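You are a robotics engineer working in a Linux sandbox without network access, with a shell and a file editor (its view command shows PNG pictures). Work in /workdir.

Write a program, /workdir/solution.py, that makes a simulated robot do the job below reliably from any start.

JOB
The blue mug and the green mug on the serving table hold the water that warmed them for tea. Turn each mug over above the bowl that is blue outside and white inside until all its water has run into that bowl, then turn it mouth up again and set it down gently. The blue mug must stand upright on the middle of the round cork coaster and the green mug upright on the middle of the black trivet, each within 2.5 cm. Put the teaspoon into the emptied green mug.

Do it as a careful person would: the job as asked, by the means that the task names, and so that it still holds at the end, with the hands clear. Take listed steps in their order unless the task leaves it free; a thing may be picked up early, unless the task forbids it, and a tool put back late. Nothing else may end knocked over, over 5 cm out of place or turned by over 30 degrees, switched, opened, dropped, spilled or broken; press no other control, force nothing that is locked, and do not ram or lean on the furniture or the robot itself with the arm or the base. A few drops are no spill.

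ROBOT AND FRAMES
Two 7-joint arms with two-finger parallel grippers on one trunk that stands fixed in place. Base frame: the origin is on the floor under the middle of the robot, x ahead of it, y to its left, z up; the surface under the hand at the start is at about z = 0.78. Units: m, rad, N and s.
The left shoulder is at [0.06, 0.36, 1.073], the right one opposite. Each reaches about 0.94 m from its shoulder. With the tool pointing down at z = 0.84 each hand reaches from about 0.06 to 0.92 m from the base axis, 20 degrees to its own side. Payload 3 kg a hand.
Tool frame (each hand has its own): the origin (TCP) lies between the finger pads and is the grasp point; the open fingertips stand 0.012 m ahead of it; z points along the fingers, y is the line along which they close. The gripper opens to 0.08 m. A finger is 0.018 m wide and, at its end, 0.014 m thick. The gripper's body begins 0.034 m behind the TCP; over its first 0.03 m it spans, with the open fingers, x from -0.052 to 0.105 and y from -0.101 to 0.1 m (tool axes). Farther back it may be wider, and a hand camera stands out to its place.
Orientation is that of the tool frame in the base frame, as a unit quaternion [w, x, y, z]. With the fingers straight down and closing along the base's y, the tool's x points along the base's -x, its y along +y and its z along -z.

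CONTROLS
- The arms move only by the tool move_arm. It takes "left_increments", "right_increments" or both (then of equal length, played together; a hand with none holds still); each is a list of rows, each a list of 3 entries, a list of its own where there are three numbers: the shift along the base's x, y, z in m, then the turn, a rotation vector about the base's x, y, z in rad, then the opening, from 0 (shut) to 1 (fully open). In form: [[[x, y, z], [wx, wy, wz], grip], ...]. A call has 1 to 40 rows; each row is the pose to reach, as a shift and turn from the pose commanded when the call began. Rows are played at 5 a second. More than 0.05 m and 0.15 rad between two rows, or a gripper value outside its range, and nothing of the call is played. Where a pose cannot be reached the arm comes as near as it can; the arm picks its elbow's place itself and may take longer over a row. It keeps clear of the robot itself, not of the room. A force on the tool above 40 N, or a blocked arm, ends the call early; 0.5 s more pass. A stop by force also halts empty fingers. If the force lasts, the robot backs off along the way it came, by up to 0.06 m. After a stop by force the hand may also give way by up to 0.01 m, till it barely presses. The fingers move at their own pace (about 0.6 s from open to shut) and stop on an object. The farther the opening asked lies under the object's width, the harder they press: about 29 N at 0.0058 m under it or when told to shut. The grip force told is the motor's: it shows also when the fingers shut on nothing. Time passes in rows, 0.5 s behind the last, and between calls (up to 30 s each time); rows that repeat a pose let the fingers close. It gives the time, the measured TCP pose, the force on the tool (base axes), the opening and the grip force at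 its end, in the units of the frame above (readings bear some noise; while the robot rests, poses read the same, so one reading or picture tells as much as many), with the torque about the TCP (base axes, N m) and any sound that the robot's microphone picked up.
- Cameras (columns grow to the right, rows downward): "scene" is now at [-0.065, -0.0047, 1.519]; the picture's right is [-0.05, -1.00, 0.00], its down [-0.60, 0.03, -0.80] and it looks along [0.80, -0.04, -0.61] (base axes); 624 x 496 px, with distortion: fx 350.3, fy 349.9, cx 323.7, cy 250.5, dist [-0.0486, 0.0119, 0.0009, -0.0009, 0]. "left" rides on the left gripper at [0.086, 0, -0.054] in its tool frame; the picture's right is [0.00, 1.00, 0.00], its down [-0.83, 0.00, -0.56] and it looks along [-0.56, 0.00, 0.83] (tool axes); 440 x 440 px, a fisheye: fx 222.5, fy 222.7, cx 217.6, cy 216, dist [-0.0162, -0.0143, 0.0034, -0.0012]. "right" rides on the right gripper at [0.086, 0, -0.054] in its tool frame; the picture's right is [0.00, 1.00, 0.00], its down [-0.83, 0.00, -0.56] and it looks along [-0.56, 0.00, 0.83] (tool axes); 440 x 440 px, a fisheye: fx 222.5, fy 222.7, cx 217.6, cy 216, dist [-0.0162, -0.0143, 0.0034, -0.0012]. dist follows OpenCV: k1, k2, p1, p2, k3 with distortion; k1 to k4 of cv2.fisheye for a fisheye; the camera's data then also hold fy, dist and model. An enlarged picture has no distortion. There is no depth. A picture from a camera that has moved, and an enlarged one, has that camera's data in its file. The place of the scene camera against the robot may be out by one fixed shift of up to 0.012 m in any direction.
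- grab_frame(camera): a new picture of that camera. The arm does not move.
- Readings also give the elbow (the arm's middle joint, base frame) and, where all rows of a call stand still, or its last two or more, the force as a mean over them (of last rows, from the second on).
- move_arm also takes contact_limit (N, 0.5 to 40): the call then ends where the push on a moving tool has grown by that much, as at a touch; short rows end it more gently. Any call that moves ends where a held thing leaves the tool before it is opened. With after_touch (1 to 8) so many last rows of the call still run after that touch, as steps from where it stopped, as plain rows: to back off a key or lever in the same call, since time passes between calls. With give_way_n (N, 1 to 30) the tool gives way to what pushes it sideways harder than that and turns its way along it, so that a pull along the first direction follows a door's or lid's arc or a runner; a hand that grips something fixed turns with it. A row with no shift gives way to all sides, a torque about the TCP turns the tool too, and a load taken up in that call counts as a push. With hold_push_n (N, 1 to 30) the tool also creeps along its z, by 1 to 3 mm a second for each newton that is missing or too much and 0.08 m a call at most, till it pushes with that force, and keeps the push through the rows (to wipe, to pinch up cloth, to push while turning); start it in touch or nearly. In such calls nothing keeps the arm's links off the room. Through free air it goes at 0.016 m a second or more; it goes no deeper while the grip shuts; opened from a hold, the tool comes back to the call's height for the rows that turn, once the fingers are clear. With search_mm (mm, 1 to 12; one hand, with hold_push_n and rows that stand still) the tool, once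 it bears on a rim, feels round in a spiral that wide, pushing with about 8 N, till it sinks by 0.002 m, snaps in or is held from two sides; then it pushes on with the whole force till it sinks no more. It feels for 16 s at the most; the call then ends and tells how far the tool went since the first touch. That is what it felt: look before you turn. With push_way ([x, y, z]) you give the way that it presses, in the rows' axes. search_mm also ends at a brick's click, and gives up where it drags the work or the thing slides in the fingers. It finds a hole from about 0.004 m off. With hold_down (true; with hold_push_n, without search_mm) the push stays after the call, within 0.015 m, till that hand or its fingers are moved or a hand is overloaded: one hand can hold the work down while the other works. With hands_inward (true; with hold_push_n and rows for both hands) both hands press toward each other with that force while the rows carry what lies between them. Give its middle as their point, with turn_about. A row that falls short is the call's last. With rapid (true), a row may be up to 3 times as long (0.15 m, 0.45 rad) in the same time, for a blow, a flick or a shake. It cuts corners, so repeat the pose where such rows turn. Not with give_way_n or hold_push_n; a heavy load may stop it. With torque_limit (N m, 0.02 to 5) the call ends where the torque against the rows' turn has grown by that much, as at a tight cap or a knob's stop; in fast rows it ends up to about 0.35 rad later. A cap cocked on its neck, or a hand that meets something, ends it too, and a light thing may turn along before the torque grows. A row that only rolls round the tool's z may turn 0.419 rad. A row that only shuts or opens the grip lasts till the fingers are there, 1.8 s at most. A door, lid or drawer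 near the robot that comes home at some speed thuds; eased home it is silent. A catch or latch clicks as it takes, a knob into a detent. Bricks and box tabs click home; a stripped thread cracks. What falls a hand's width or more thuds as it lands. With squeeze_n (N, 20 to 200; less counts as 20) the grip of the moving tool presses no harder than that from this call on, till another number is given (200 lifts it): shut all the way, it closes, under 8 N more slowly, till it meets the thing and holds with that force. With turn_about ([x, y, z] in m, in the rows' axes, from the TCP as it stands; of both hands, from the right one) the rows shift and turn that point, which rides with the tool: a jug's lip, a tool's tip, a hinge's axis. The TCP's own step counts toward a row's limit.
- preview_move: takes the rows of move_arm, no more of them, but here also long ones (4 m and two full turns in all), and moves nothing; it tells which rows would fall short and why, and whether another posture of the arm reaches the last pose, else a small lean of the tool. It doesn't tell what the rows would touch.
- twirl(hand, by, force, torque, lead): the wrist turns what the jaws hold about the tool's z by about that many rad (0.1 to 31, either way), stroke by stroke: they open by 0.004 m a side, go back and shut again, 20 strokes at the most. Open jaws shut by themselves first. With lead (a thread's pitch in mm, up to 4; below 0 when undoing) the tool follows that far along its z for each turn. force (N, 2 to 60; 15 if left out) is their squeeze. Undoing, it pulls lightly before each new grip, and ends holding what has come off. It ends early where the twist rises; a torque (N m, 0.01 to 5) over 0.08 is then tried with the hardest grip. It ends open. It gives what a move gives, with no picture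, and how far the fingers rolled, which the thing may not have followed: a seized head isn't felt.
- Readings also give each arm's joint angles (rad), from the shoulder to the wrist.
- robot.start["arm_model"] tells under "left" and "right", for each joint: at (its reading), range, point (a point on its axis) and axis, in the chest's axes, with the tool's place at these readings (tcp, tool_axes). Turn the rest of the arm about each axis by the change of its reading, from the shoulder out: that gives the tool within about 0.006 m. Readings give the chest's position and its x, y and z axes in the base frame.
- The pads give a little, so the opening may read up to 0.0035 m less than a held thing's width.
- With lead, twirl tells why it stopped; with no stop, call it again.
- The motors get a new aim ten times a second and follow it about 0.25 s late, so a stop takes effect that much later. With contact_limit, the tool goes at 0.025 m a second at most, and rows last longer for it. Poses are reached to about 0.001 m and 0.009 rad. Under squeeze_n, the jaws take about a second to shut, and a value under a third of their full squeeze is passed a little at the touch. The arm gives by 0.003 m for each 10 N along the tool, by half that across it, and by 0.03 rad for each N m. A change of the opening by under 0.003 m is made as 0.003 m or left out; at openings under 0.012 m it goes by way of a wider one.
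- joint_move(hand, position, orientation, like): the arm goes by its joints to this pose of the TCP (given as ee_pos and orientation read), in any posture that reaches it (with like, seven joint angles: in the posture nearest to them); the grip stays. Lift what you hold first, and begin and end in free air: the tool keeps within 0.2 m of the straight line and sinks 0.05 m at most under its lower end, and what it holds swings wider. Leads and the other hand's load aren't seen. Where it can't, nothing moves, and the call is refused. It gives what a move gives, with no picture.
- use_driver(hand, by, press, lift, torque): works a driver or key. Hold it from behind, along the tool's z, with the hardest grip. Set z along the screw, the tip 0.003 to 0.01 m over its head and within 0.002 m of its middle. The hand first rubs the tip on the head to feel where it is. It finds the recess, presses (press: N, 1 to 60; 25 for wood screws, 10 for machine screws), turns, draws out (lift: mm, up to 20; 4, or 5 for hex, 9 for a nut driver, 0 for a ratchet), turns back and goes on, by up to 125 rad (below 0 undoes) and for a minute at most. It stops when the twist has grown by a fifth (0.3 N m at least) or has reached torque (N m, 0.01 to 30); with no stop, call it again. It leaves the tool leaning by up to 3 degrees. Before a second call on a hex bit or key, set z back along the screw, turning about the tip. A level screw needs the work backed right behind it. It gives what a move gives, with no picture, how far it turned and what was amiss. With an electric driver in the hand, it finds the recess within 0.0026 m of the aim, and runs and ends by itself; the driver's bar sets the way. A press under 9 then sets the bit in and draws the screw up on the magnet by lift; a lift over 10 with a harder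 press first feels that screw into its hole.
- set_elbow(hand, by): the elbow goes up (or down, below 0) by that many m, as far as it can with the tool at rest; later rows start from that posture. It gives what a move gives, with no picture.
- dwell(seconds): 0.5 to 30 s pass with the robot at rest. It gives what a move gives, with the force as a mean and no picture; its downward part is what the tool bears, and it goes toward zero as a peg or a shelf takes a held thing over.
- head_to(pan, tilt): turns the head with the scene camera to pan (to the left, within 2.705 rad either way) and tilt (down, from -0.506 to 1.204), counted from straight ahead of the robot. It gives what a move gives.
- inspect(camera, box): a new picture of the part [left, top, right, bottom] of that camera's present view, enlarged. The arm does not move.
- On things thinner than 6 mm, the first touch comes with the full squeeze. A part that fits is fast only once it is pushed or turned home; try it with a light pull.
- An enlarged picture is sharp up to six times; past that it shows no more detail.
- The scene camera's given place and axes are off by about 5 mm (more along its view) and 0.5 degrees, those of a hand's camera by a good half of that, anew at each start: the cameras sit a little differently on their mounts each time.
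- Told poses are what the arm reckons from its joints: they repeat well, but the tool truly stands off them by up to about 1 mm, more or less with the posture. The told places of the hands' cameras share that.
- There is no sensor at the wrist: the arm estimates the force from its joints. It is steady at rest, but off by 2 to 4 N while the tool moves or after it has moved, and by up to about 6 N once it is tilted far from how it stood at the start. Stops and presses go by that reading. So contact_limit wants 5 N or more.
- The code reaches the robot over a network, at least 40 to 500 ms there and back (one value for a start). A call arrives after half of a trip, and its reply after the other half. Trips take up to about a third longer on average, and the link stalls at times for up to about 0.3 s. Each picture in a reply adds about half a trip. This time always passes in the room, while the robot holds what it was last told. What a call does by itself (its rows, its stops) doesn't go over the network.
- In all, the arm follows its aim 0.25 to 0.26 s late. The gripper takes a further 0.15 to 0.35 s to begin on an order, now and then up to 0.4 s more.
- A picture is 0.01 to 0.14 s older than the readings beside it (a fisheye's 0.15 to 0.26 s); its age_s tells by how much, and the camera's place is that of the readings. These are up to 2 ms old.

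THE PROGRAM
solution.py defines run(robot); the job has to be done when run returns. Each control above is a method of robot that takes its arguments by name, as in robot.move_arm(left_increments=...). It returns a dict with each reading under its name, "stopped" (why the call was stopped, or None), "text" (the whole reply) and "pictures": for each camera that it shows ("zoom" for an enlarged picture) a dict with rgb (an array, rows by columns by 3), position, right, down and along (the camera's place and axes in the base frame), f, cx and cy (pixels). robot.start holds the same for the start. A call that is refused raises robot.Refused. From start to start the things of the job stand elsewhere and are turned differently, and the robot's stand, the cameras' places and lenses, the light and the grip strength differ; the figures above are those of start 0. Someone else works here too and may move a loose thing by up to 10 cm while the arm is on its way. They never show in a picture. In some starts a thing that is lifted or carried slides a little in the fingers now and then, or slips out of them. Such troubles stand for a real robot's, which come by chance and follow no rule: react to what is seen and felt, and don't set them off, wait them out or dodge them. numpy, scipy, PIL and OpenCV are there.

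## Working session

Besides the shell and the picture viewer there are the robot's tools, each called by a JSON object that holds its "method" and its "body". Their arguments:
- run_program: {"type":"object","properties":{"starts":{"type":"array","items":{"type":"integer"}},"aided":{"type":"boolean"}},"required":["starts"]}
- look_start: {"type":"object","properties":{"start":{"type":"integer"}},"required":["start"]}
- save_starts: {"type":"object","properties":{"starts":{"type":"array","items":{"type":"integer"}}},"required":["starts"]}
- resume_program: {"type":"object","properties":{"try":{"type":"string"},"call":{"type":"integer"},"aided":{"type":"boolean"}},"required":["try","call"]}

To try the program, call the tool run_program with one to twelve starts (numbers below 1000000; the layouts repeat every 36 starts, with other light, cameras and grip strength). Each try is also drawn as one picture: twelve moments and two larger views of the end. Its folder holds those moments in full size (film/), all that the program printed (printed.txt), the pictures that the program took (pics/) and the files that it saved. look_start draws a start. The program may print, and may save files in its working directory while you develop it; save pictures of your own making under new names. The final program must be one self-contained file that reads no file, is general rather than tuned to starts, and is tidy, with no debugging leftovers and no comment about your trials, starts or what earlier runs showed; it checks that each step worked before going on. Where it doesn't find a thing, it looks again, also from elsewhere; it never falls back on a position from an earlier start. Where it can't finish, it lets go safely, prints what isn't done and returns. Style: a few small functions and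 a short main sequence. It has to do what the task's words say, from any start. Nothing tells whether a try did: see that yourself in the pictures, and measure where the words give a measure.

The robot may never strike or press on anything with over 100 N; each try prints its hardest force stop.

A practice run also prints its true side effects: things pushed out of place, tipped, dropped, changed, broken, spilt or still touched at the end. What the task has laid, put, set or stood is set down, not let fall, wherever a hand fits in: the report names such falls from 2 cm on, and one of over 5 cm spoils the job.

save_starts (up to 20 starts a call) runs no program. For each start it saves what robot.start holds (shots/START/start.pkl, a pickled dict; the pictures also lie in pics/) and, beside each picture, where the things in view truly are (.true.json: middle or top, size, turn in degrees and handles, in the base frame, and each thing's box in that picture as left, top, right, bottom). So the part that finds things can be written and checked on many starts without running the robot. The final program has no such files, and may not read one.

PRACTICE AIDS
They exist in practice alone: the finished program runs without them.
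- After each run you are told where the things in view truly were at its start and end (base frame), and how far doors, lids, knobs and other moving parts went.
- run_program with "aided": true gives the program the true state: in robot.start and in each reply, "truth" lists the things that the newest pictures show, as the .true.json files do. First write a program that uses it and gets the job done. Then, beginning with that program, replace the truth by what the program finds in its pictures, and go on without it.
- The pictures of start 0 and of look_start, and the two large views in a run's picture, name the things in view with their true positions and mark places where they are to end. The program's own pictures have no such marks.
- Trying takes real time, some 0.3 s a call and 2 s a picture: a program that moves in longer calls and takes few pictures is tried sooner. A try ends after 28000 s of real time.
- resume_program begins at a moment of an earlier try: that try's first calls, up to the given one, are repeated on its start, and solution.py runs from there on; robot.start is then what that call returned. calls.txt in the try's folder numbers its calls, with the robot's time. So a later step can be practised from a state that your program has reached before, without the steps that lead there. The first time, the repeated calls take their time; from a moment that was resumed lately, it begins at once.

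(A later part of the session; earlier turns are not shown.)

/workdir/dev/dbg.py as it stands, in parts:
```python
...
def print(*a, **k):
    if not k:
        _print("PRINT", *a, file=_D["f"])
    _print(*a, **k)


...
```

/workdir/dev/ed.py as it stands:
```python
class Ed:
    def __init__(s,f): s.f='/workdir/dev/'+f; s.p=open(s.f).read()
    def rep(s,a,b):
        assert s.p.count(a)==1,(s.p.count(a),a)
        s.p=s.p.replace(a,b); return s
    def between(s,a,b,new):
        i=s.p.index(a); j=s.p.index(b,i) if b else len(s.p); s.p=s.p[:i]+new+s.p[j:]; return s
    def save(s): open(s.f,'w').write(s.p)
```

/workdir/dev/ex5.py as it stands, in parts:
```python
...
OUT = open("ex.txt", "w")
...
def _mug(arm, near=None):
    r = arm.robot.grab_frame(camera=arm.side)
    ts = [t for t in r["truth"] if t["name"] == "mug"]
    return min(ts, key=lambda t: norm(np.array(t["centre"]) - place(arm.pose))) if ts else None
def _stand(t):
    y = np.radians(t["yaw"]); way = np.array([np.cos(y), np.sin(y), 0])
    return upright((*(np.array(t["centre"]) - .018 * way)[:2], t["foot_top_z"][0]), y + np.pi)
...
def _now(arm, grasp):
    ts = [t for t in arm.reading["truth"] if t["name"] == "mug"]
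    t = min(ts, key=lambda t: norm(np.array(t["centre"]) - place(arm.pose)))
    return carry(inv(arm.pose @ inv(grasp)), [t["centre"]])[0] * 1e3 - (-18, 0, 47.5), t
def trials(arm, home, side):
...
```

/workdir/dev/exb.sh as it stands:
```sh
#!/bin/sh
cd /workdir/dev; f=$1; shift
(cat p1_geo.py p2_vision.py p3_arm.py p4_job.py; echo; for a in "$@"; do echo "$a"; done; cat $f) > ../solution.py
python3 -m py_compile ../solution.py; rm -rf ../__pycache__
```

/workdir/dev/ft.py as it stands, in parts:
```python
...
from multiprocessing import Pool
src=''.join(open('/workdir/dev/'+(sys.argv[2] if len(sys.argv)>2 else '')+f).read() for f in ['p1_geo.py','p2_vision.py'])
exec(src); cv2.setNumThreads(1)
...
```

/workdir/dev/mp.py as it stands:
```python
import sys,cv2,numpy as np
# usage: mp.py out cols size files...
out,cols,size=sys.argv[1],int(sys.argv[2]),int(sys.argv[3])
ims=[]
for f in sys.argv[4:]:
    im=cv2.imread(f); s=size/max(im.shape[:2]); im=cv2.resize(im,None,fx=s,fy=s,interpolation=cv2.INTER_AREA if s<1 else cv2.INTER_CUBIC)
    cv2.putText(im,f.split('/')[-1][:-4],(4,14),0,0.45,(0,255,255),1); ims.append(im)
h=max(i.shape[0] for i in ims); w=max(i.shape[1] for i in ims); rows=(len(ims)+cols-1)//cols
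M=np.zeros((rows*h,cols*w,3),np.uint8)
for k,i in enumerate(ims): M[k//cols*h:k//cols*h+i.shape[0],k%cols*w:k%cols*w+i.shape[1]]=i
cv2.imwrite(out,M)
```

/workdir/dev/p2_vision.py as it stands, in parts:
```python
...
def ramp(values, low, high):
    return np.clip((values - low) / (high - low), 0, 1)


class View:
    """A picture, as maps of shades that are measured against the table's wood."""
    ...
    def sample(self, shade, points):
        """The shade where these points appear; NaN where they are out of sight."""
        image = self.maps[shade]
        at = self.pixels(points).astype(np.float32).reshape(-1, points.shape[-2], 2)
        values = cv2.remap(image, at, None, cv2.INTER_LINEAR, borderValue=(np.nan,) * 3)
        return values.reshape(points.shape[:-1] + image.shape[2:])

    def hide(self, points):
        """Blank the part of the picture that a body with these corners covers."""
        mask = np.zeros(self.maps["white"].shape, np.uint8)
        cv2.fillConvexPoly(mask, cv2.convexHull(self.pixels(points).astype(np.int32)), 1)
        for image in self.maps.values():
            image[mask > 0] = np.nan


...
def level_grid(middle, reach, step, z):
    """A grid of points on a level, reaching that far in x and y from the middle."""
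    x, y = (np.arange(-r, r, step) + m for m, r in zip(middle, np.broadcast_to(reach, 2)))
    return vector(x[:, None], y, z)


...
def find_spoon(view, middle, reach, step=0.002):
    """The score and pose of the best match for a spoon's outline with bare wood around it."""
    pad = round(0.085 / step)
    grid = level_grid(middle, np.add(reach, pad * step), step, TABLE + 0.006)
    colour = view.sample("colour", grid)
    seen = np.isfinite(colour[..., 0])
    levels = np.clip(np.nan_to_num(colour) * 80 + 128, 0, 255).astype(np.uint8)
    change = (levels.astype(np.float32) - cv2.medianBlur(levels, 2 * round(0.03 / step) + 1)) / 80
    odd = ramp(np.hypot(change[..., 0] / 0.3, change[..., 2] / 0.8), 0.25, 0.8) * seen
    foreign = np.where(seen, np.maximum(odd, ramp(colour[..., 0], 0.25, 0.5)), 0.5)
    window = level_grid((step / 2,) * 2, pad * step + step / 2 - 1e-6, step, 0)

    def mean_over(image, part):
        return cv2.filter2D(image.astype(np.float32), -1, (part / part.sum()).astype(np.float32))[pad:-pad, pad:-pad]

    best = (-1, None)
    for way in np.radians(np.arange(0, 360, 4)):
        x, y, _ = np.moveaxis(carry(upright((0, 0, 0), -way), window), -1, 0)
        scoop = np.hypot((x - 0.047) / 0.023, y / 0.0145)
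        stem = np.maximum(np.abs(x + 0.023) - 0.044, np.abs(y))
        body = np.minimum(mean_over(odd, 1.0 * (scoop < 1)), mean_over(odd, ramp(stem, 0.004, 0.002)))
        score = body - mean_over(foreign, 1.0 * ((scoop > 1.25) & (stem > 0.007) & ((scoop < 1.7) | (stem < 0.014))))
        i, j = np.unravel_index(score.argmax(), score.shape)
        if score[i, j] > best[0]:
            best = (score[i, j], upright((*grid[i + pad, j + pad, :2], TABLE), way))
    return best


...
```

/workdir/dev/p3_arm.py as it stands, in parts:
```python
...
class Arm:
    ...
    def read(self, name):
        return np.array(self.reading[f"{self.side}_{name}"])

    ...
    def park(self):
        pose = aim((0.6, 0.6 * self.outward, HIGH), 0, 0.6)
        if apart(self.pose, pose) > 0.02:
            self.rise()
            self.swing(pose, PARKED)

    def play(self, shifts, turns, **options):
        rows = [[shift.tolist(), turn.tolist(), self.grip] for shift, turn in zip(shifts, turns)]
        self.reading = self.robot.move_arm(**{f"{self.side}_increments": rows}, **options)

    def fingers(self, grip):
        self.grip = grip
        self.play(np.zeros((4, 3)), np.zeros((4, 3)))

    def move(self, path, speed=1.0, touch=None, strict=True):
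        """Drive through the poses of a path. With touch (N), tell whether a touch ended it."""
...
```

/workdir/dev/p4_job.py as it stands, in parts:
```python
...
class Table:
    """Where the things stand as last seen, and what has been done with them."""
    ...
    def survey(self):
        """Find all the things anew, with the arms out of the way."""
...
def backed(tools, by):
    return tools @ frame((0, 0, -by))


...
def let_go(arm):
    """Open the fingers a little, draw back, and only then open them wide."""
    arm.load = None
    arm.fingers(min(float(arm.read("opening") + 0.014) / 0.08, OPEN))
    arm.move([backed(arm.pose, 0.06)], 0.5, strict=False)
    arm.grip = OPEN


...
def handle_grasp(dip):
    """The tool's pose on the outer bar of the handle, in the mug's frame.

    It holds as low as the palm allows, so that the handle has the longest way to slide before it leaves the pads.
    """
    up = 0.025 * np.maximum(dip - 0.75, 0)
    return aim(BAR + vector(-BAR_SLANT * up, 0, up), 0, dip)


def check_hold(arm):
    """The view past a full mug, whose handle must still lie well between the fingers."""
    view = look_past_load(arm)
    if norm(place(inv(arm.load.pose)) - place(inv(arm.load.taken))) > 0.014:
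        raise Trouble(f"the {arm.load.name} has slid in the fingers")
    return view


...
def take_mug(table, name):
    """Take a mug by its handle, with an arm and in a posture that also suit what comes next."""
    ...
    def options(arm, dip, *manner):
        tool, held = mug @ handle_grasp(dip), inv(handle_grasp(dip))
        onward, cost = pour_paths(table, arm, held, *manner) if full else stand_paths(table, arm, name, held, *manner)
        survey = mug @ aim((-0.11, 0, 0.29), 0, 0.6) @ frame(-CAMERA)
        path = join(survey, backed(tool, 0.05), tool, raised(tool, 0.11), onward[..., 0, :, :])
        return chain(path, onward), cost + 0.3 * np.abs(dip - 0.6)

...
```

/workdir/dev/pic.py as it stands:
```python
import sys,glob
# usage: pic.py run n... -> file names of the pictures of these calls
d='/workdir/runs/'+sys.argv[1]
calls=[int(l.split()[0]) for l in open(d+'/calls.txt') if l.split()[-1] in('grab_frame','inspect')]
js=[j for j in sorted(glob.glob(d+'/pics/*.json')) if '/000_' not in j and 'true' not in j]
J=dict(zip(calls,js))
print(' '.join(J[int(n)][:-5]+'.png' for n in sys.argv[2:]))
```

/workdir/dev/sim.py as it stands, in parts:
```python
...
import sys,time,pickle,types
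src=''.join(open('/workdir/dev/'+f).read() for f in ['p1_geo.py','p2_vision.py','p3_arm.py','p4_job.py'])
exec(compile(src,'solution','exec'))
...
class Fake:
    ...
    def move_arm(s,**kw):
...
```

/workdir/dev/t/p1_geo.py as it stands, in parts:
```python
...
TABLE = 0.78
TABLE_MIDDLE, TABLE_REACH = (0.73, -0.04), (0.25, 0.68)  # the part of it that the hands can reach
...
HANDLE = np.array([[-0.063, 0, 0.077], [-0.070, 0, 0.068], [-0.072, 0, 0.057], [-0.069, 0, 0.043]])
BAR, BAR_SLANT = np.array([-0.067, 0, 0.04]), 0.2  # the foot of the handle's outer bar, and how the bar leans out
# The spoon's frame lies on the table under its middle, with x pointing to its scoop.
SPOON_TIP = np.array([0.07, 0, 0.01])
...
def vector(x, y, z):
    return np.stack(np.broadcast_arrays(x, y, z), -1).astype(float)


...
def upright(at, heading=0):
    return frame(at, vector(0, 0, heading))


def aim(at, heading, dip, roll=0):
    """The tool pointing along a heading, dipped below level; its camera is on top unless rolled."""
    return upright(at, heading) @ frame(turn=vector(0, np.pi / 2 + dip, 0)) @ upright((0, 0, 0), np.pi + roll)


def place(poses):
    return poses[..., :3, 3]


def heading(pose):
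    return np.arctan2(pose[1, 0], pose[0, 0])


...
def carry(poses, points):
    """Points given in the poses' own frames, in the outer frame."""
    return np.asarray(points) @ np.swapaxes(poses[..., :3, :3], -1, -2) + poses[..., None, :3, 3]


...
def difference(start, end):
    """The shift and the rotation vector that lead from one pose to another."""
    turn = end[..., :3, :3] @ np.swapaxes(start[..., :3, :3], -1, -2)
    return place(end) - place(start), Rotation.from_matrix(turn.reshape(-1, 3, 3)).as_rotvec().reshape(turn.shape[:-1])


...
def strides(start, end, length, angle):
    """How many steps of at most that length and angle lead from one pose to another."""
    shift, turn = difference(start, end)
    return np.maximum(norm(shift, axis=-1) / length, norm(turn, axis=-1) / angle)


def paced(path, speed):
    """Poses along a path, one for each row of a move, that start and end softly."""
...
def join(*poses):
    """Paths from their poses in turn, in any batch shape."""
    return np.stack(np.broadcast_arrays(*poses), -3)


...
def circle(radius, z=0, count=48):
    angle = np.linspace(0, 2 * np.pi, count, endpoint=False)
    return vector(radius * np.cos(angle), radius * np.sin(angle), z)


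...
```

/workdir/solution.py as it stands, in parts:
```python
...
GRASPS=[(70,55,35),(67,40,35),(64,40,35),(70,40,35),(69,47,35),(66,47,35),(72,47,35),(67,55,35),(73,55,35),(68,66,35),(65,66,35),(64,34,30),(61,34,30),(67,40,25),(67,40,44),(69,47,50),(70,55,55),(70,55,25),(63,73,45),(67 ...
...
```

```bash
cd /workdir; for s in 0 7; do echo == $s; cut -c1-150 runs/030_start$s/ex.txt; done
```

```text
== 0
full 70 55 35 F 29 op 0.0139 at [-0.  0. -1.] 28:1 29:1 29:1 29:1 29:1 29:1 18:-6
full 67 40 35 F 29 op 0.0139 at [-1. -0.  3.] 30:1 29:-0 29:-0 29:-0 29:-0 29:-0 17:-9
full 64 40 35 F 29 op 0.0139 at [1. 0. 2.] 29:0 28:0 28:0 29:-1 29:-1 29:-1 18:-8
full 70 40 35 F 29 op 0.0139 at [-1.  0.  1.] 29:0 29:-1 29:-1 29:-2 29:-3 29:-4
full 69 47 35 F 29 op 0.0139 at [-2. -0.  1.] 29:0 29:0 29:0 29:0 29:0 29:0 18:-7
full 66 47 35 F 29 op 0.0139 at [-0. -0.  1.] 29:-0 30:-0 29:-0 29:-0 29:-0 28:-0 17:-7
full 72 47 35 F 29 op 0.0138 at [-1.  0.  2.] 29:-0 29:-0 29:-0 29:-0 29:-0 29:-0 17:-8
full 67 55 35 F 29 op 0.0139 at [-0.  0. -2.] 29:-0 29:-0 29:-0 29:-0 28:-0 29:-0 18:-3
full 73 55 35 F 29 op 0.0139 at [-1.  1. -0.] 29:-0 29:-0 29:-0 29:-0 28:-0 29:-0 17:-6
full 68 66 35 F 29 op 0.0139 at [-0. -0.  3.] 29:-0 29:-0 29:-0 29:-0 29:-0 29:-0 17:-8
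full 65 66 35 F 29 op 0.0139 at [0. 0. 2.] 30:1 29:1 29:1 29:1 29:-0 29:-0 18:-8
full 64 34 30 F 29 op 0.0139 at [-1. -0.  2.] 29:-0 29:-0 29:-0 29:-0 29:-0 29:-0 18:-8
full 61 34 30 F 29 op 0.0139 at [ 2. -0. -4.] 29:0 29:0 29:0 28:0 28:0 29:0 18:-1
full 67 40 25 F 29 op 0.0139 at [-3. -0.  3.] 30:-0 29:-0 29:-0 29:-0 29:-0 29:-0 17:-2
full 67 40 44 F 29 op 0.0139 at [-1. -0. -0.] 29:0 29:0 29:0 29:0 29:0 29:0 18:-7
full 69 47 50 F 29 op 0.0139 at [-1. -0.  1.] 28:0 29:-1 29:-1 28:-1 29:-1 29:-1 18:-7
full 70 55 55 F 29 op 0.0139 at [-1. -1.  2.] 29:-0 29:-0 29:-0 29:-1 29:-1 29:-1 17:-8
full 70 55 25 F 29 op 0.0139 at [-1.  0.  2.] 30:0 29:-0 29:-0 30:-0 29:-0 29:-0 18:-0
full 63 73 45 F 30 op 0.0139 at [-1. -0.  0.] 29:-0 29:-0 29:-0 30:-0 29:-0 29:-0 18:-6
full 67 40 35 F 29 op 0.0139 at [ 0. -0.  2.] 29:0 29:0 29:0 29:0 29:0 30:0 17:-8
full 70 55 35 F 29 op 0.0139 at [-2. -1.  2.] 29:0 29:0 29:0 29:0 29:0 29:0 18:-8
side 70 55 35 F 29 op 0.0139 at [-0. -1.  0.] 28:1 29:1 29:1 29:1 18:-2
side 67 40 35 F 29 op 0.0139 at [ 1. -1. -1.] 29:-0 29:-0 29:-0 30:-0 18:-2
side 64 40 35 F 29 op 0.0139 at [-1. -1. -0.] 29:0 30:0 29:0 29:0 18:-0
side 70 40 35 F 29 op 0.0138 at [-1. -1. -0.] 29:0 29:0 29:0 28:0 18:-1
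side 69 47 35 F 30 op 0.0139 at [-1. -1. -0.] 29:-0 30:-0 29:-0 29:-0 18:-1
side 66 47 35 F 29 op 0.0139 at [ 1. -1. -2.] 29:0 29:0 29:0 29:0 18:-0
side 72 47 35 F 29 op 0.0138 at [-0. -1. -2.] 29:1 30:1 29:-0 29:-0 18:-1
side 67 55 35 F 29 op 0.0139 at [-0. -0.  1.] 29:0 29:0 29:0 29:0 18:-0
side 73 55 35 F 29 op 0.0139 at [-1. -0. -1.] 29:-0 29:-0 29:-0 29:-0 17:-1
flipped 68 66 35 F 28 op 0.0138 at [-0. -2. -1.] 29:0 29:0 28:0 29:0 11:-50
== 7
```

```bash
cd /workdir/dev; python3 - <<'E'
from ed import Ed
s=open('ex5.py').read(); open('ex6.py','w').write(s)
Ed('ex6.py').between("def trials(","_FIRST = []",'''def trials(arm, home):
    for dip, z, dr in GRASPS:
        r = np.interp(z, (21, 30, 43, 57, 68, 77), (52, 62, 69, 72, 70, 63)) + dr
        t = _now(arm, np.eye(4))[1]
        if t["tilt"] > 5:
            print("tipped"); return
        mug = _stand(t)
        grasp = aim((-r / 1e3, 0, z / 1e3), 0, np.radians(dip))
        tool, line = mug @ grasp, ""
        try:
            arm.grip = .35
            arm.play(*difference(arm.pose, paced(np.array([arm.pose, backed(tool, .008), tool]), .8)))
            if strides(arm.pose, tool, .002, .03) > 1 or arm.reading["stopped"]:
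                print(dip, z, dr, "short", file=OUT, flush=True); continue
            arm.fingers(0)
            up = np.minimum(np.arange(1, 16) * .004, .014)
            arm.play(vector(0, 0, up), np.zeros((15, 3)))
            d, t = _now(arm, grasp); line = f"{arm.read('gripper_force'):.0f} {d[0]:.0f} {d[2]:.0f} {t['tilt']}"
            back = (place(home) - place(mug)) * (1, 1, 0)
            arm.robot.move_arm(**{arm.side + "_increments": [[[*back[:2], -h], [0, 0, 0], g] for h, g in ((0.003, 0), (.008, 0), (.012, 0), (.0135, 0), (.0135, 0), (.0135, .35), (.0135, .35), (.0135, .35))]})
            arm.fingers(.35)
        except Trouble as e:
            line += f" {e}"; let_go(arm)
        print(dip, z, dr, line, file=OUT, flush=True)
def pick_up(table, arm, name, grasp, *a):
    arm.move([backed(_stand(_mug(arm)) @ grasp, .03)], .7)
def run(robot):
    table = Table(robot)
    table.survey()
    for name in NAMES:
        arm, manner = take_mug(table, name)
        trials(arm, _stand(_mug(arm)))
        let_go(arm); arm.park()
''').between("_FIRST = []",None,"").save()
E
cat > ex6r.py <<'E'
import sys
for f in sys.argv[1:]:
    L=[l.split() for l in open(f'/workdir/runs/{f}/ex.txt')]; print(f,{l[3] for l in L}); R={}
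    for l in L: R.setdefault((int(l[0]),int(l[1])),[]).append(f"{l[2]}:{l[6] if len(l)>6 else '-'}")
    for d in sorted({k[0] for k in R}): print(d,' | '.join(f"z{z} "+' '.join(v) for (dd,z),v in R.items() if dd==d))
E
sh exb.sh ex6.py "NAMES=['blue mug']" "GRASPS=[(d,z,r) for d in (35,28,21,42,50) for z in (36,41,47,55) for r in (-5,-2,1) if not(d>40 and z<d)]"
```

```text
(no output)
```

{"method": "run_program", "body": {"starts": [14,17], "aided": true}}

```text
start 14: the program ran to its end; ended at 382 s after 165 calls; force stops 0; side effects: none; picture: runs/031_start14/film.png
truly, at the start (base frame, m): mug middle [0.784, 0.3, 0.827], turned 180.0 degrees; slop bowl middle [0.88, 0.125, 0.814], turned 97.0 degrees; coaster top [0.71, 0.455, 0.786], turned -84.0 degrees; mug middle [0.646, -0.197, 0.827], turned 180.0 degrees; trivet top [0.616, -0.372, 0.798], turned 91.0 degrees; teaspoon middle [0.711, -0.076, 0.787], turned 62.0 degrees; trivet middle [0.616, -0.372, 0.789], turned 91.0 degrees; coaster middle [0.71, 0.455, 0.783], turned -84.0 degrees
truly, at the end (base frame, m): mug middle [0.784, 0.301, 0.827], turned 177.0 degrees; slop bowl middle [0.88, 0.125, 0.814], turned 97.0 degrees; coaster top [0.71, 0.455, 0.786], turned -84.0 degrees; mug middle [0.646, -0.197, 0.827], turned 180.0 degrees; trivet top [0.616, -0.372, 0.798], turned 91.0 degrees; teaspoon middle [0.711, -0.076, 0.787], turned 62.0 degrees; coaster middle [0.71, 0.455, 0.783], turned -84.0 degrees; trivet middle [0.616, -0.372, 0.789], turned 91.0 degrees; sponge middle [0.875, -0.6, 0.796]
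truly, parts that move: left serving table drawer slides from 0 (shut) to 340 (open) mm: 0 at the start, 0 to 0 on the way, 0 at the end; kettle switch turns from 0 (shut) to 14 (open) degrees: 0 at the start, 0 to 0 on the way, 0 at the end; kettle lid turns from 0 (shut) to 82 (open) degrees: -0 at the start, -0 to -0 on the way, -0 at the end

start 17: the program ran to its end; ended at 566 s after 237 calls; force stops 1, the hardest at 40 N; side effects: none; picture: runs/031_start17/film.png
truly, at the start (base frame, m): mug middle [0.931, 0.268, 0.827], turned 180.0 degrees; slop bowl middle [0.848, -0.005, 0.814], turned -34.0 degrees; coaster top [0.67, 0.171, 0.786], turned -174.0 degrees; mug middle [0.787, -0.194, 0.827], turned 180.0 degrees; trivet top [0.689, -0.476, 0.798], turned 51.0 degrees; teaspoon middle [0.63, 0.023, 0.787], turned 81.0 degrees; coaster middle [0.67, 0.171, 0.783], turned -174.0 degrees
truly, at the end (base frame, m): mug middle [0.931, 0.267, 0.827], turned -179.0 degrees; slop bowl middle [0.848, -0.005, 0.814], turned -34.0 degrees; coaster top [0.67, 0.171, 0.786], turned -174.0 degrees; mug middle [0.787, -0.194, 0.827], turned 180.0 degrees; trivet top [0.689, -0.476, 0.798], turned 51.0 degrees; teaspoon middle [0.63, 0.023, 0.787], turned 81.0 degrees; trivet middle [0.689, -0.476, 0.789], turned 51.0 degrees; sponge middle [0.925, -0.7, 0.796]
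truly, parts that move: kettle switch turns from 0 (shut) to 14 (open) degrees: 0 at the start, 0 to 0 on the way, 0 at the end; kettle lid turns from 0 (shut) to 82 (open) degrees: -0 at the start, -0 to -0 on the way, -0 at the end; left serving table drawer slides from 0 (shut) to 340 (open) mm: 0 at the start, 0 to 0 on the way, 0 at the end
```

```bash
cd /workdir/dev; python3 ex6r.py 031_start14 031_start17
```

```text
031_start14 {'short', '24', '23'}
21 z36 -5:- -2:- 1:- | z41 -5:- -2:- 1:- | z47 -5:- -2:- 1:- | z55 -5:- -2:- 1:-
28 z36 -5:- -2:- 1:- | z41 -5:- -2:- 1:- | z47 -5:8 -2:- 1:8 | z55 -5:2 -2:1 1:6
35 z36 -5:9 -2:0 1:0 | z41 -5:1 -2:0 1:9 | z47 -5:8 -2:9 1:8 | z55 -5:2 -2:1 1:6
42 z47 -5:8 -2:9 1:8 | z55 -5:6 -2:0 1:3
50 z55 -5:8 -2:2 1:8
031_start17 {'short', '24', '25'}
21 z36 -5:- -2:1 1:0 | z41 -5:0 -2:0 1:2 | z47 -5:1 -2:8 1:8 | z55 -5:0 -2:1 1:0
28 z36 -5:9 -2:0 1:1 | z41 -5:0 -2:0 1:4 | z47 -5:8 -2:5 1:5 | z55 -5:1 -2:1 1:0
35 z36 -5:9 -2:1 1:1 | z41 -5:0 -2:0 1:8 | z47 -5:8 -2:8 1:8 | z55 -5:5 -2:1 1:1
42 z47 -5:6 -2:8 1:8 | z55 -5:0 -2:1 1:1
50 z55 -5:7 -2:1 1:0
```

```bash
cd /workdir/dev
python3 - <<'E'
from ed import Ed
Ed('ex6.py').rep("""    for dip, z, dr in GRASPS:
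        r = np.interp(z, (21, 30, 43, 57, 68, 77), (52, 62, 69, 72, 70, 63)) + dr
""","""    for dip, z, dr in GRASPS:
        r = dr
""").save()
E
sh exb.sh ex6.py "NAMES=['blue mug']" "GRASPS=[(35,z,r) for z in (33,36,39,42,45) for r in (61,63,65,67,69)]+[(d,z,r) for d in (27,42) for z in (36,39,42) for r in (63,65,67)]+[(d,z,r) for d in (50,62) for z in (51,54,57,60) for r in (67,69,71,73)]"
```

```text
(no output)
```

{"method": "run_program", "body": {"starts": [17,14], "aided": true}}

```text
start 17: the program ran to its end; ended at 931 s after 391 calls; force stops 0; side effects: none; picture: runs/032_start17/film.png
truly, at the start (base frame, m): mug middle [0.931, 0.268, 0.827], turned 180.0 degrees; slop bowl middle [0.848, -0.005, 0.814], turned -34.0 degrees; coaster top [0.67, 0.171, 0.786], turned -174.0 degrees; mug middle [0.787, -0.194, 0.827], turned 180.0 degrees; trivet top [0.689, -0.476, 0.798], turned 51.0 degrees; teaspoon middle [0.63, 0.023, 0.787], turned 81.0 degrees; coaster middle [0.67, 0.171, 0.783], turned -174.0 degrees
truly, at the end (base frame, m): mug middle [0.931, 0.269, 0.827], turned 175.0 degrees; slop bowl middle [0.848, -0.005, 0.814], turned -34.0 degrees; coaster top [0.67, 0.171, 0.786], turned -174.0 degrees; mug middle [0.787, -0.194, 0.827], turned 180.0 degrees; trivet top [0.689, -0.476, 0.798], turned 51.0 degrees; teaspoon middle [0.63, 0.023, 0.787], turned 81.0 degrees; trivet middle [0.689, -0.476, 0.789], turned 51.0 degrees; sponge middle [0.925, -0.7, 0.796]
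truly, parts that move: kettle switch turns from 0 (shut) to 14 (open) degrees: 0 at the start, 0 to 0 on the way, 0 at the end; kettle lid turns from 0 (shut) to 82 (open) degrees: -0 at the start, -0 to -0 on the way, -0 at the end; left serving table drawer slides from 0 (shut) to 340 (open) mm: 0 at the start, 0 to 0 on the way, 0 at the end

start 14: the program ran to its end; ended at 850 s after 355 calls; force stops 0; side effects: none; picture: runs/032_start14/film.png
truly, at the start (base frame, m): mug middle [0.784, 0.3, 0.827], turned 180.0 degrees; slop bowl middle [0.88, 0.125, 0.814], turned 97.0 degrees; coaster top [0.71, 0.455, 0.786], turned -84.0 degrees; mug middle [0.646, -0.197, 0.827], turned 180.0 degrees; trivet top [0.616, -0.372, 0.798], turned 91.0 degrees; teaspoon middle [0.711, -0.076, 0.787], turned 62.0 degrees; trivet middle [0.616, -0.372, 0.789], turned 91.0 degrees; coaster middle [0.71, 0.455, 0.783], turned -84.0 degrees
truly, at the end (base frame, m): mug middle [0.781, 0.3, 0.827], turned 177.0 degrees; slop bowl middle [0.88, 0.125, 0.814], turned 97.0 degrees; coaster top [0.71, 0.455, 0.786], turned -84.0 degrees; mug middle [0.646, -0.197, 0.827], turned 180.0 degrees; trivet top [0.616, -0.372, 0.798], turned 91.0 degrees; teaspoon middle [0.711, -0.076, 0.787], turned 62.0 degrees; coaster middle [0.71, 0.455, 0.783], turned -84.0 degrees; trivet middle [0.616, -0.372, 0.789], turned 91.0 degrees; sponge middle [0.875, -0.6, 0.796]
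truly, parts that move: left serving table drawer slides from 0 (shut) to 340 (open) mm: 0 at the start, 0 to 0 on the way, 0 at the end; kettle switch turns from 0 (shut) to 14 (open) degrees: 0 at the start, 0 to 0 on the way, 0 at the end; kettle lid turns from 0 (shut) to 82 (open) degrees: -0 at the start, -0 to -0 on the way, -0 at the end
```

```bash
cd /workdir/dev; ls ../runs | tail -3; python3 ex6r.py $(ls ../runs | tail -2)
```

```text
031_start17
032_start14
032_start17
032_start14 {'23', '24', 'short', '25'}
27 z36 63:- 65:- 67:- | z39 63:- 65:- 67:- | z42 63:- 65:- 67:-
35 z33 61:9 63:9 65:9 67:8 69:8 | z36 61:9 63:3 65:0 67:2 69:1 | z39 61:0 63:1 65:1 67:0 69:7 | z42 61:0 63:1 65:0 67:4 69:8 | z45 61:7 63:6 65:8 67:8 69:8
42 z36 63:0 65:0 67:9 | z39 63:0 65:1 67:1 | z42 63:0 65:8 67:8
50 z51 67:9 69:8 71:2 73:8 | z54 67:8 69:1 71:2 73:8 | z57 67:1 69:0 71:1 73:8 | z60 67:7 69:2 71:5 73:8
62 z51 67:8 69:8 71:8 73:8 | z54 67:8 69:8 71:8 73:4 | z57 67:5 69:1 71:4 73:3 | z60 67:3 69:1 71:7 73:0
032_start17 {'25', '24', '23'}
27 z36 63:0 65:1 67:0 | z39 63:0 65:0 67:0 | z42 63:0 65:0 67:1
35 z33 61:10 63:9 65:1 67:1 69:2 | z36 61:8 63:0 65:1 67:1 69:2 | z39 61:0 63:0 65:0 67:0 69:3 | z42 61:0 63:0 65:1 67:2 69:5 | z45 61:8 63:0 65:2 67:2 69:2
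42 z36 63:0 65:0 67:0 | z39 63:1 65:0 67:0 | z42 63:0 65:0 67:8
50 z51 67:8 69:8 71:4 73:3 | z54 67:5 69:4 71:0 73:1 | z57 67:0 69:1 71:0 73:1 | z60 67:3 69:1 71:1 73:5
62 z51 67:8 69:8 71:8 73:7 | z54 67:8 69:1 71:3 73:2 | z57 67:0 69:1 71:1 73:2 | z60 67:1 69:0 71:7 73:8
```

```bash
cd /workdir/dev; export OMP_NUM_THREADS=1
python3 - <<'E'
from ed import Ed
Ed('p1_geo.py').rep("""BAR, BAR_SLANT = np.array([-0.067, 0, 0.04]), 0.2  # the foot of the handle's outer bar, and how the bar leans out
""","""LOW_HOLD, HIGH_HOLD = (-0.0655, 0, 0.0385), (-0.0705, 0, 0.057)  # where the pads bear fully on the handle's outer bar
LOW_HOLD_DIP = 0.75  # a steeper hand would meet the handle with its palm
BAR_SLANT = 0.2
""").save()
Ed('p4_job.py').rep("""    up = 0.025 * np.maximum(dip - 0.75, 0)
    return aim(BAR + vector(-BAR_SLANT * up, 0, up), 0, dip)
""","""    return aim(np.where(np.expand_dims(dip, -1) < LOW_HOLD_DIP, LOW_HOLD, HIGH_HOLD), 0, dip)
""").rep("cost + 0.3 * np.abs(dip - 0.6)","cost + 0.3 * np.abs(dip - 0.6) + 0.3 * (dip > LOW_HOLD_DIP)").rep(
"""    if norm(place(inv(arm.load.pose)) - place(inv(arm.load.taken))) > 0.014:""","""    if strides(inv(arm.load.pose), inv(arm.load.taken), 0.014, 0.4) > 1:""").save()
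E
cat > st.py <<'E'
import pickle,sys,json
from PIL import Image
from multiprocessing import Pool
exec(''.join(open('/workdir/dev/'+(sys.argv[1] if len(sys.argv)>1 else '')+f).read() for f in ['p1_geo.py','p2_vision.py'])); cv2.setNumThreads(1)
def load(j):
    d=json.load(open(j)); d['rgb']=np.array(Image.open(j[:-5]+'.png').convert('RGB')); return d
S=[s for s in pickle.load(open('finds.pkl','rb')) if s['name']=='teaspoon']
def one(s):
    vs=[View(load(f),s['off']) for f in s['files']]
    sc,p=max((find_spoon(v,s['at'],.03) for v in vs),key=lambda m:m[0])
    T=upright((*(s['at'] if s['cam']=='zoom' else s['true']),TABLE),np.radians(s['yaw'])); e=inv(T)@p
    for v in vs: v.hide(carry(T,circle(1,.007,16)*(.08,.025,1)))
    f,fp=max((find_spoon(v,*((TABLE_MIDDLE,TABLE_REACH) if s['cam']=='zoom' else (s['at'],.14))) for v in vs),key=lambda m:m[0])
    return sc,f,*place(e)[:2]*1e3,np.degrees(heading(e)),*place(fp)[:2]
with Pool(2) as P: R=np.array(P.map(one,S))
np.set_printoptions(precision=2,suppress=True,linewidth=220)
for key in (True,False):
    i=np.array([k for k,s in enumerate(S) if (s['cam']=='zoom')==key]); r=R[i]
    print('zoom' if key else 'hand',len(i),'true',np.percentile(r[:,0],[0,10,50]),'false',np.percentile(r[:,1],[50,90,100]),'err',np.median(r[:,2:5],0),np.percentile(np.abs(r[:,2:5]),90,axis=0),np.abs(r[:,2:5]).max(0))
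    print('    low',[(S[k]['tag'],R[k,[0,4]]) for k in i[np.argsort(r[:,0])[:5]]],'\n    false',[(S[k]['tag'],R[k,[1,5,6]]) for k in i[np.argsort(-r[:,1])[:4]]])
E
time python3 st.py
```

```text
zoom 30 true [0.6  0.67 0.81] false [0.38 0.44 0.49] err [ 0.  0. -2.] [0.  0.  7.1] [ 0.  0. 10.]
    low [('027_start2:167', array([ 0.6, 10. ])), ('027_start21:45', array([0.62, 2.  ])), ('023_start21:7', array([ 0.62, -6.  ])), ('012_start2:7', array([0.67, 8.  ])), ('023_start7:7', array([ 0.7, -3. ]))] 
    false [('023_start11:7', array([ 0.49,  0.63, -0.36])), ('027_start21:132', array([0.45, 0.97, 0.03])), ('027_start21:45', array([0.45, 0.97, 0.03])), ('018_start3:112', array([0.44, 0.85, 0.  ]))]
hand 52 true [0.3 0.5 0.8] false [0.25 0.42 0.54] err [ 1.98 -0.36 -0.  ] [8.96 2.11 3.  ] [ 11.99   3.16 171.  ]
    low [('023_start8:97', array([ 0.3, -3. ])), ('018_start3:85', array([0.31, 2.  ])), ('027_start2:211', array([0.33, 5.  ])), ('027_start2:196', array([   0.37, -171.  ])), ('023_start6:82', array([0.5, 2. ]))] 
    false [('018_start24:100', array([ 0.54,  0.75, -0.06])), ('027_start9:86', array([0.45, 0.6 , 0.04])), ('023_start7:99', array([0.45, 0.74, 0.12])), ('018_start24:79', array([ 0.44,  0.77, -0.01]))]
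real	2m33.690s
user	4m33.390s
sys	0m1.045s
```

```bash
cd /workdir/dev; python3 mp.py m0.png 3 440 $(python3 pic.py 023_start8 97) $(python3 pic.py 018_start3 85) $(python3 pic.py 027_start2 211) $(python3 pic.py 023_start6 82) $(python3 pic.py 018_start24 100) $(python3 pic.py 027_start9 86)
```

```text
(no output)
```

View /workdir/dev/m0.png

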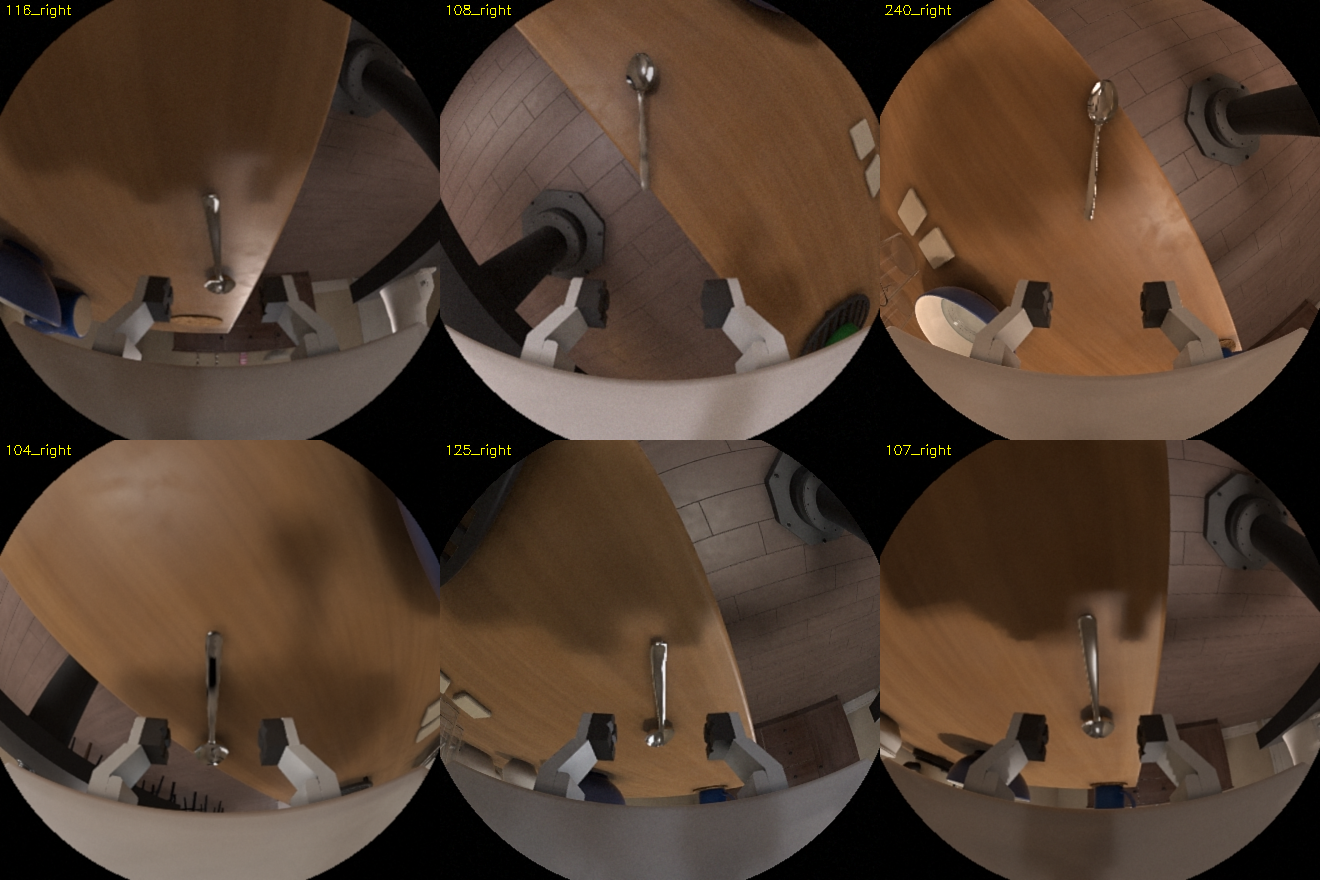

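```bash
cd /workdir/dev; export OMP_NUM_THREADS=1; python3 - <<'E'
from ed import Ed
Ed('st.py').rep("if s['name']=='teaspoon']","if s['name']=='teaspoon' and (len(sys.argv)>2 or s['cam']!='zoom')]").rep("for key in (True,False):","for key in {s['cam']=='zoom' for s in S}:").save()
E
for w in 0.6 0.3 0; do cp p1_geo.py t/; sed "s|ramp(colour\[..., 0\], 0.25, 0.5)|$w * ramp(colour[..., 0], 0.25, 0.5)|" p2_vision.py > t/p2_vision.py; echo "w $w"; python3 st.py t/ | sed 's/array//g'; done
```

```text
w 0.6
hand 52 true [0.36 0.55 0.8 ] false [0.36 0.5  0.56] err [ 2.   -0.36 -0.  ] [8.13 2.3  3.  ] [ 23.49   4.13 171.  ]
    low [('023_start8:97', ([ 0.36, -3.  ])), ('018_start3:85', ([0.38, 2.  ])), ('027_start2:211', ([   0.39, -167.  ])), ('027_start2:196', ([   0.42, -171.  ])), ('023_start6:82', ([0.51, 2.  ]))] 
    false [('018_start24:100', ([ 0.56,  0.75, -0.06])), ('027_start9:86', ([0.56, 0.6 , 0.04])), ('018_start40:85', ([ 0.53,  0.81, -0.01])), ('018_start1:182', ([ 0.51,  0.82, -0.21]))]
w 0.3
hand 52 true [0.39 0.57 0.81] false [0.41 0.56 0.62] err [ 2.  -0.4 -0. ] [8.07 2.3  3.  ] [ 23.49   4.13 171.  ]
    low [('023_start8:97', ([ 0.39, -3.  ])), ('018_start3:85', ([ 0.43, -2.  ])), ('027_start2:211', ([   0.44, -167.  ])), ('027_start2:196', ([   0.47, -171.  ])), ('023_start6:82', ([0.53, 2.  ]))] 
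    false [('027_start9:86', ([0.62, 0.6 , 0.04])), ('027_start17:83', ([0.6 , 0.73, 0.1 ])), ('018_start40:85', ([ 0.6 ,  0.81, -0.02])), ('018_start1:182', ([ 0.59,  0.82, -0.21]))]
w 0
hand 52 true [0.41 0.59 0.81] false [0.48 0.59 0.7 ] err [ 1.98 -0.44 -0.  ] [8.96 2.31 3.  ] [ 26.32   4.03 175.  ]
    low [('023_start8:97', ([ 0.41, -3.  ])), ('027_start2:211', ([   0.48, -167.  ])), ('018_start3:85', ([ 0.49, -2.  ])), ('027_start2:196', ([   0.5, -171. ])), ('023_start6:82', ([0.54, 2.  ]))] 
    false [('023_start8:97', ([0.7 , 0.46, 0.19])), ('027_start17:83', ([0.67, 0.73, 0.1 ])), ('018_start40:85', ([ 0.66,  0.81, -0.02])), ('027_start9:86', ([0.65, 0.6 , 0.04]))]
```

```bash
cd /workdir/dev; export OMP_NUM_THREADS=1; grep -n "LOW_HOLD" p*.py | head -3; cat > sv.py <<'E'
import pickle,sys,json
from PIL import Image
exec(''.join(open('/workdir/dev/'+f).read() for f in ['p1_geo.py','p2_vision.py']))
def load(j):
    d=json.load(open(j)); d['rgb']=np.array(Image.open(j[:-5]+'.png').convert('RGB')); return d
S={s['tag']:s for s in pickle.load(open('finds.pkl','rb')) if s['name']=='teaspoon'}
cols=[]
for tag in sys.argv[1:]:
    s=S[tag]; step=.002
    vs=[View(load(f),s['off']) for f in s['files']]
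    at=s['at'] if s['cam']=='zoom' else s['true']
    T=upright((*at,TABLE+.006),np.radians(s['yaw']))
    grid=carry(T,level_grid((0,0),(.11,.05),step,0))
    v=max(vs,key=lambda v:np.isfinite(v.sample('colour',grid)).sum())
    v.maps['rgb']=v.camera['rgb'].astype(np.float32)
    colour=v.sample('colour',grid)
    levels=np.clip(np.nan_to_num(colour)*80+128,0,255).astype(np.uint8)
    ims=[np.nan_to_num(v.sample('rgb',grid))[...,::-1]*1.3]
    for size in (.03,):
        change=(levels.astype(np.float32)-cv2.medianBlur(levels,2*round(size/step)+1))/80
        ims.append(ramp(np.hypot(change[...,0]/.3,change[...,2]/.8),.25,.8)*255)
    k=np.ones((3,3),np.uint8); g=(cv2.dilate(levels,k).astype(np.float32)-cv2.erode(levels,k))/80
    ims.append(ramp(np.hypot(g[...,0]/.3,g[...,2]/.8),.3,.9)*255)
    ims=[np.clip(i if i.ndim==3 else np.dstack([i]*3),0,255).astype(np.uint8) for i in ims]
    cols.append(cv2.resize(np.vstack(ims),None,fx=2.6,fy=2.6,interpolation=cv2.INTER_NEAREST))
cv2.imwrite('m0.png',np.hstack(cols))
E
python3 sv.py 023_start8:97 018_start3:85 027_start2:211 027_start2:196 023_start6:82 018_start24:100 027_start2:167 027_start21:45 023_start21:7 012_start2:7
```

```text
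p1_geo.py:43:LOW_HOLD, HIGH_HOLD = (-0.0655, 0, 0.0385), (-0.0705, 0, 0.057)  # where the pads bear fully on the handle's outer bar
p1_geo.py:44:LOW_HOLD_DIP = 0.75  # a steeper hand would meet the handle with its palm
p4_job.py:216:    return aim(np.where(np.expand_dims(dip, -1) < LOW_HOLD_DIP, LOW_HOLD, HIGH_HOLD), 0, dip)
```

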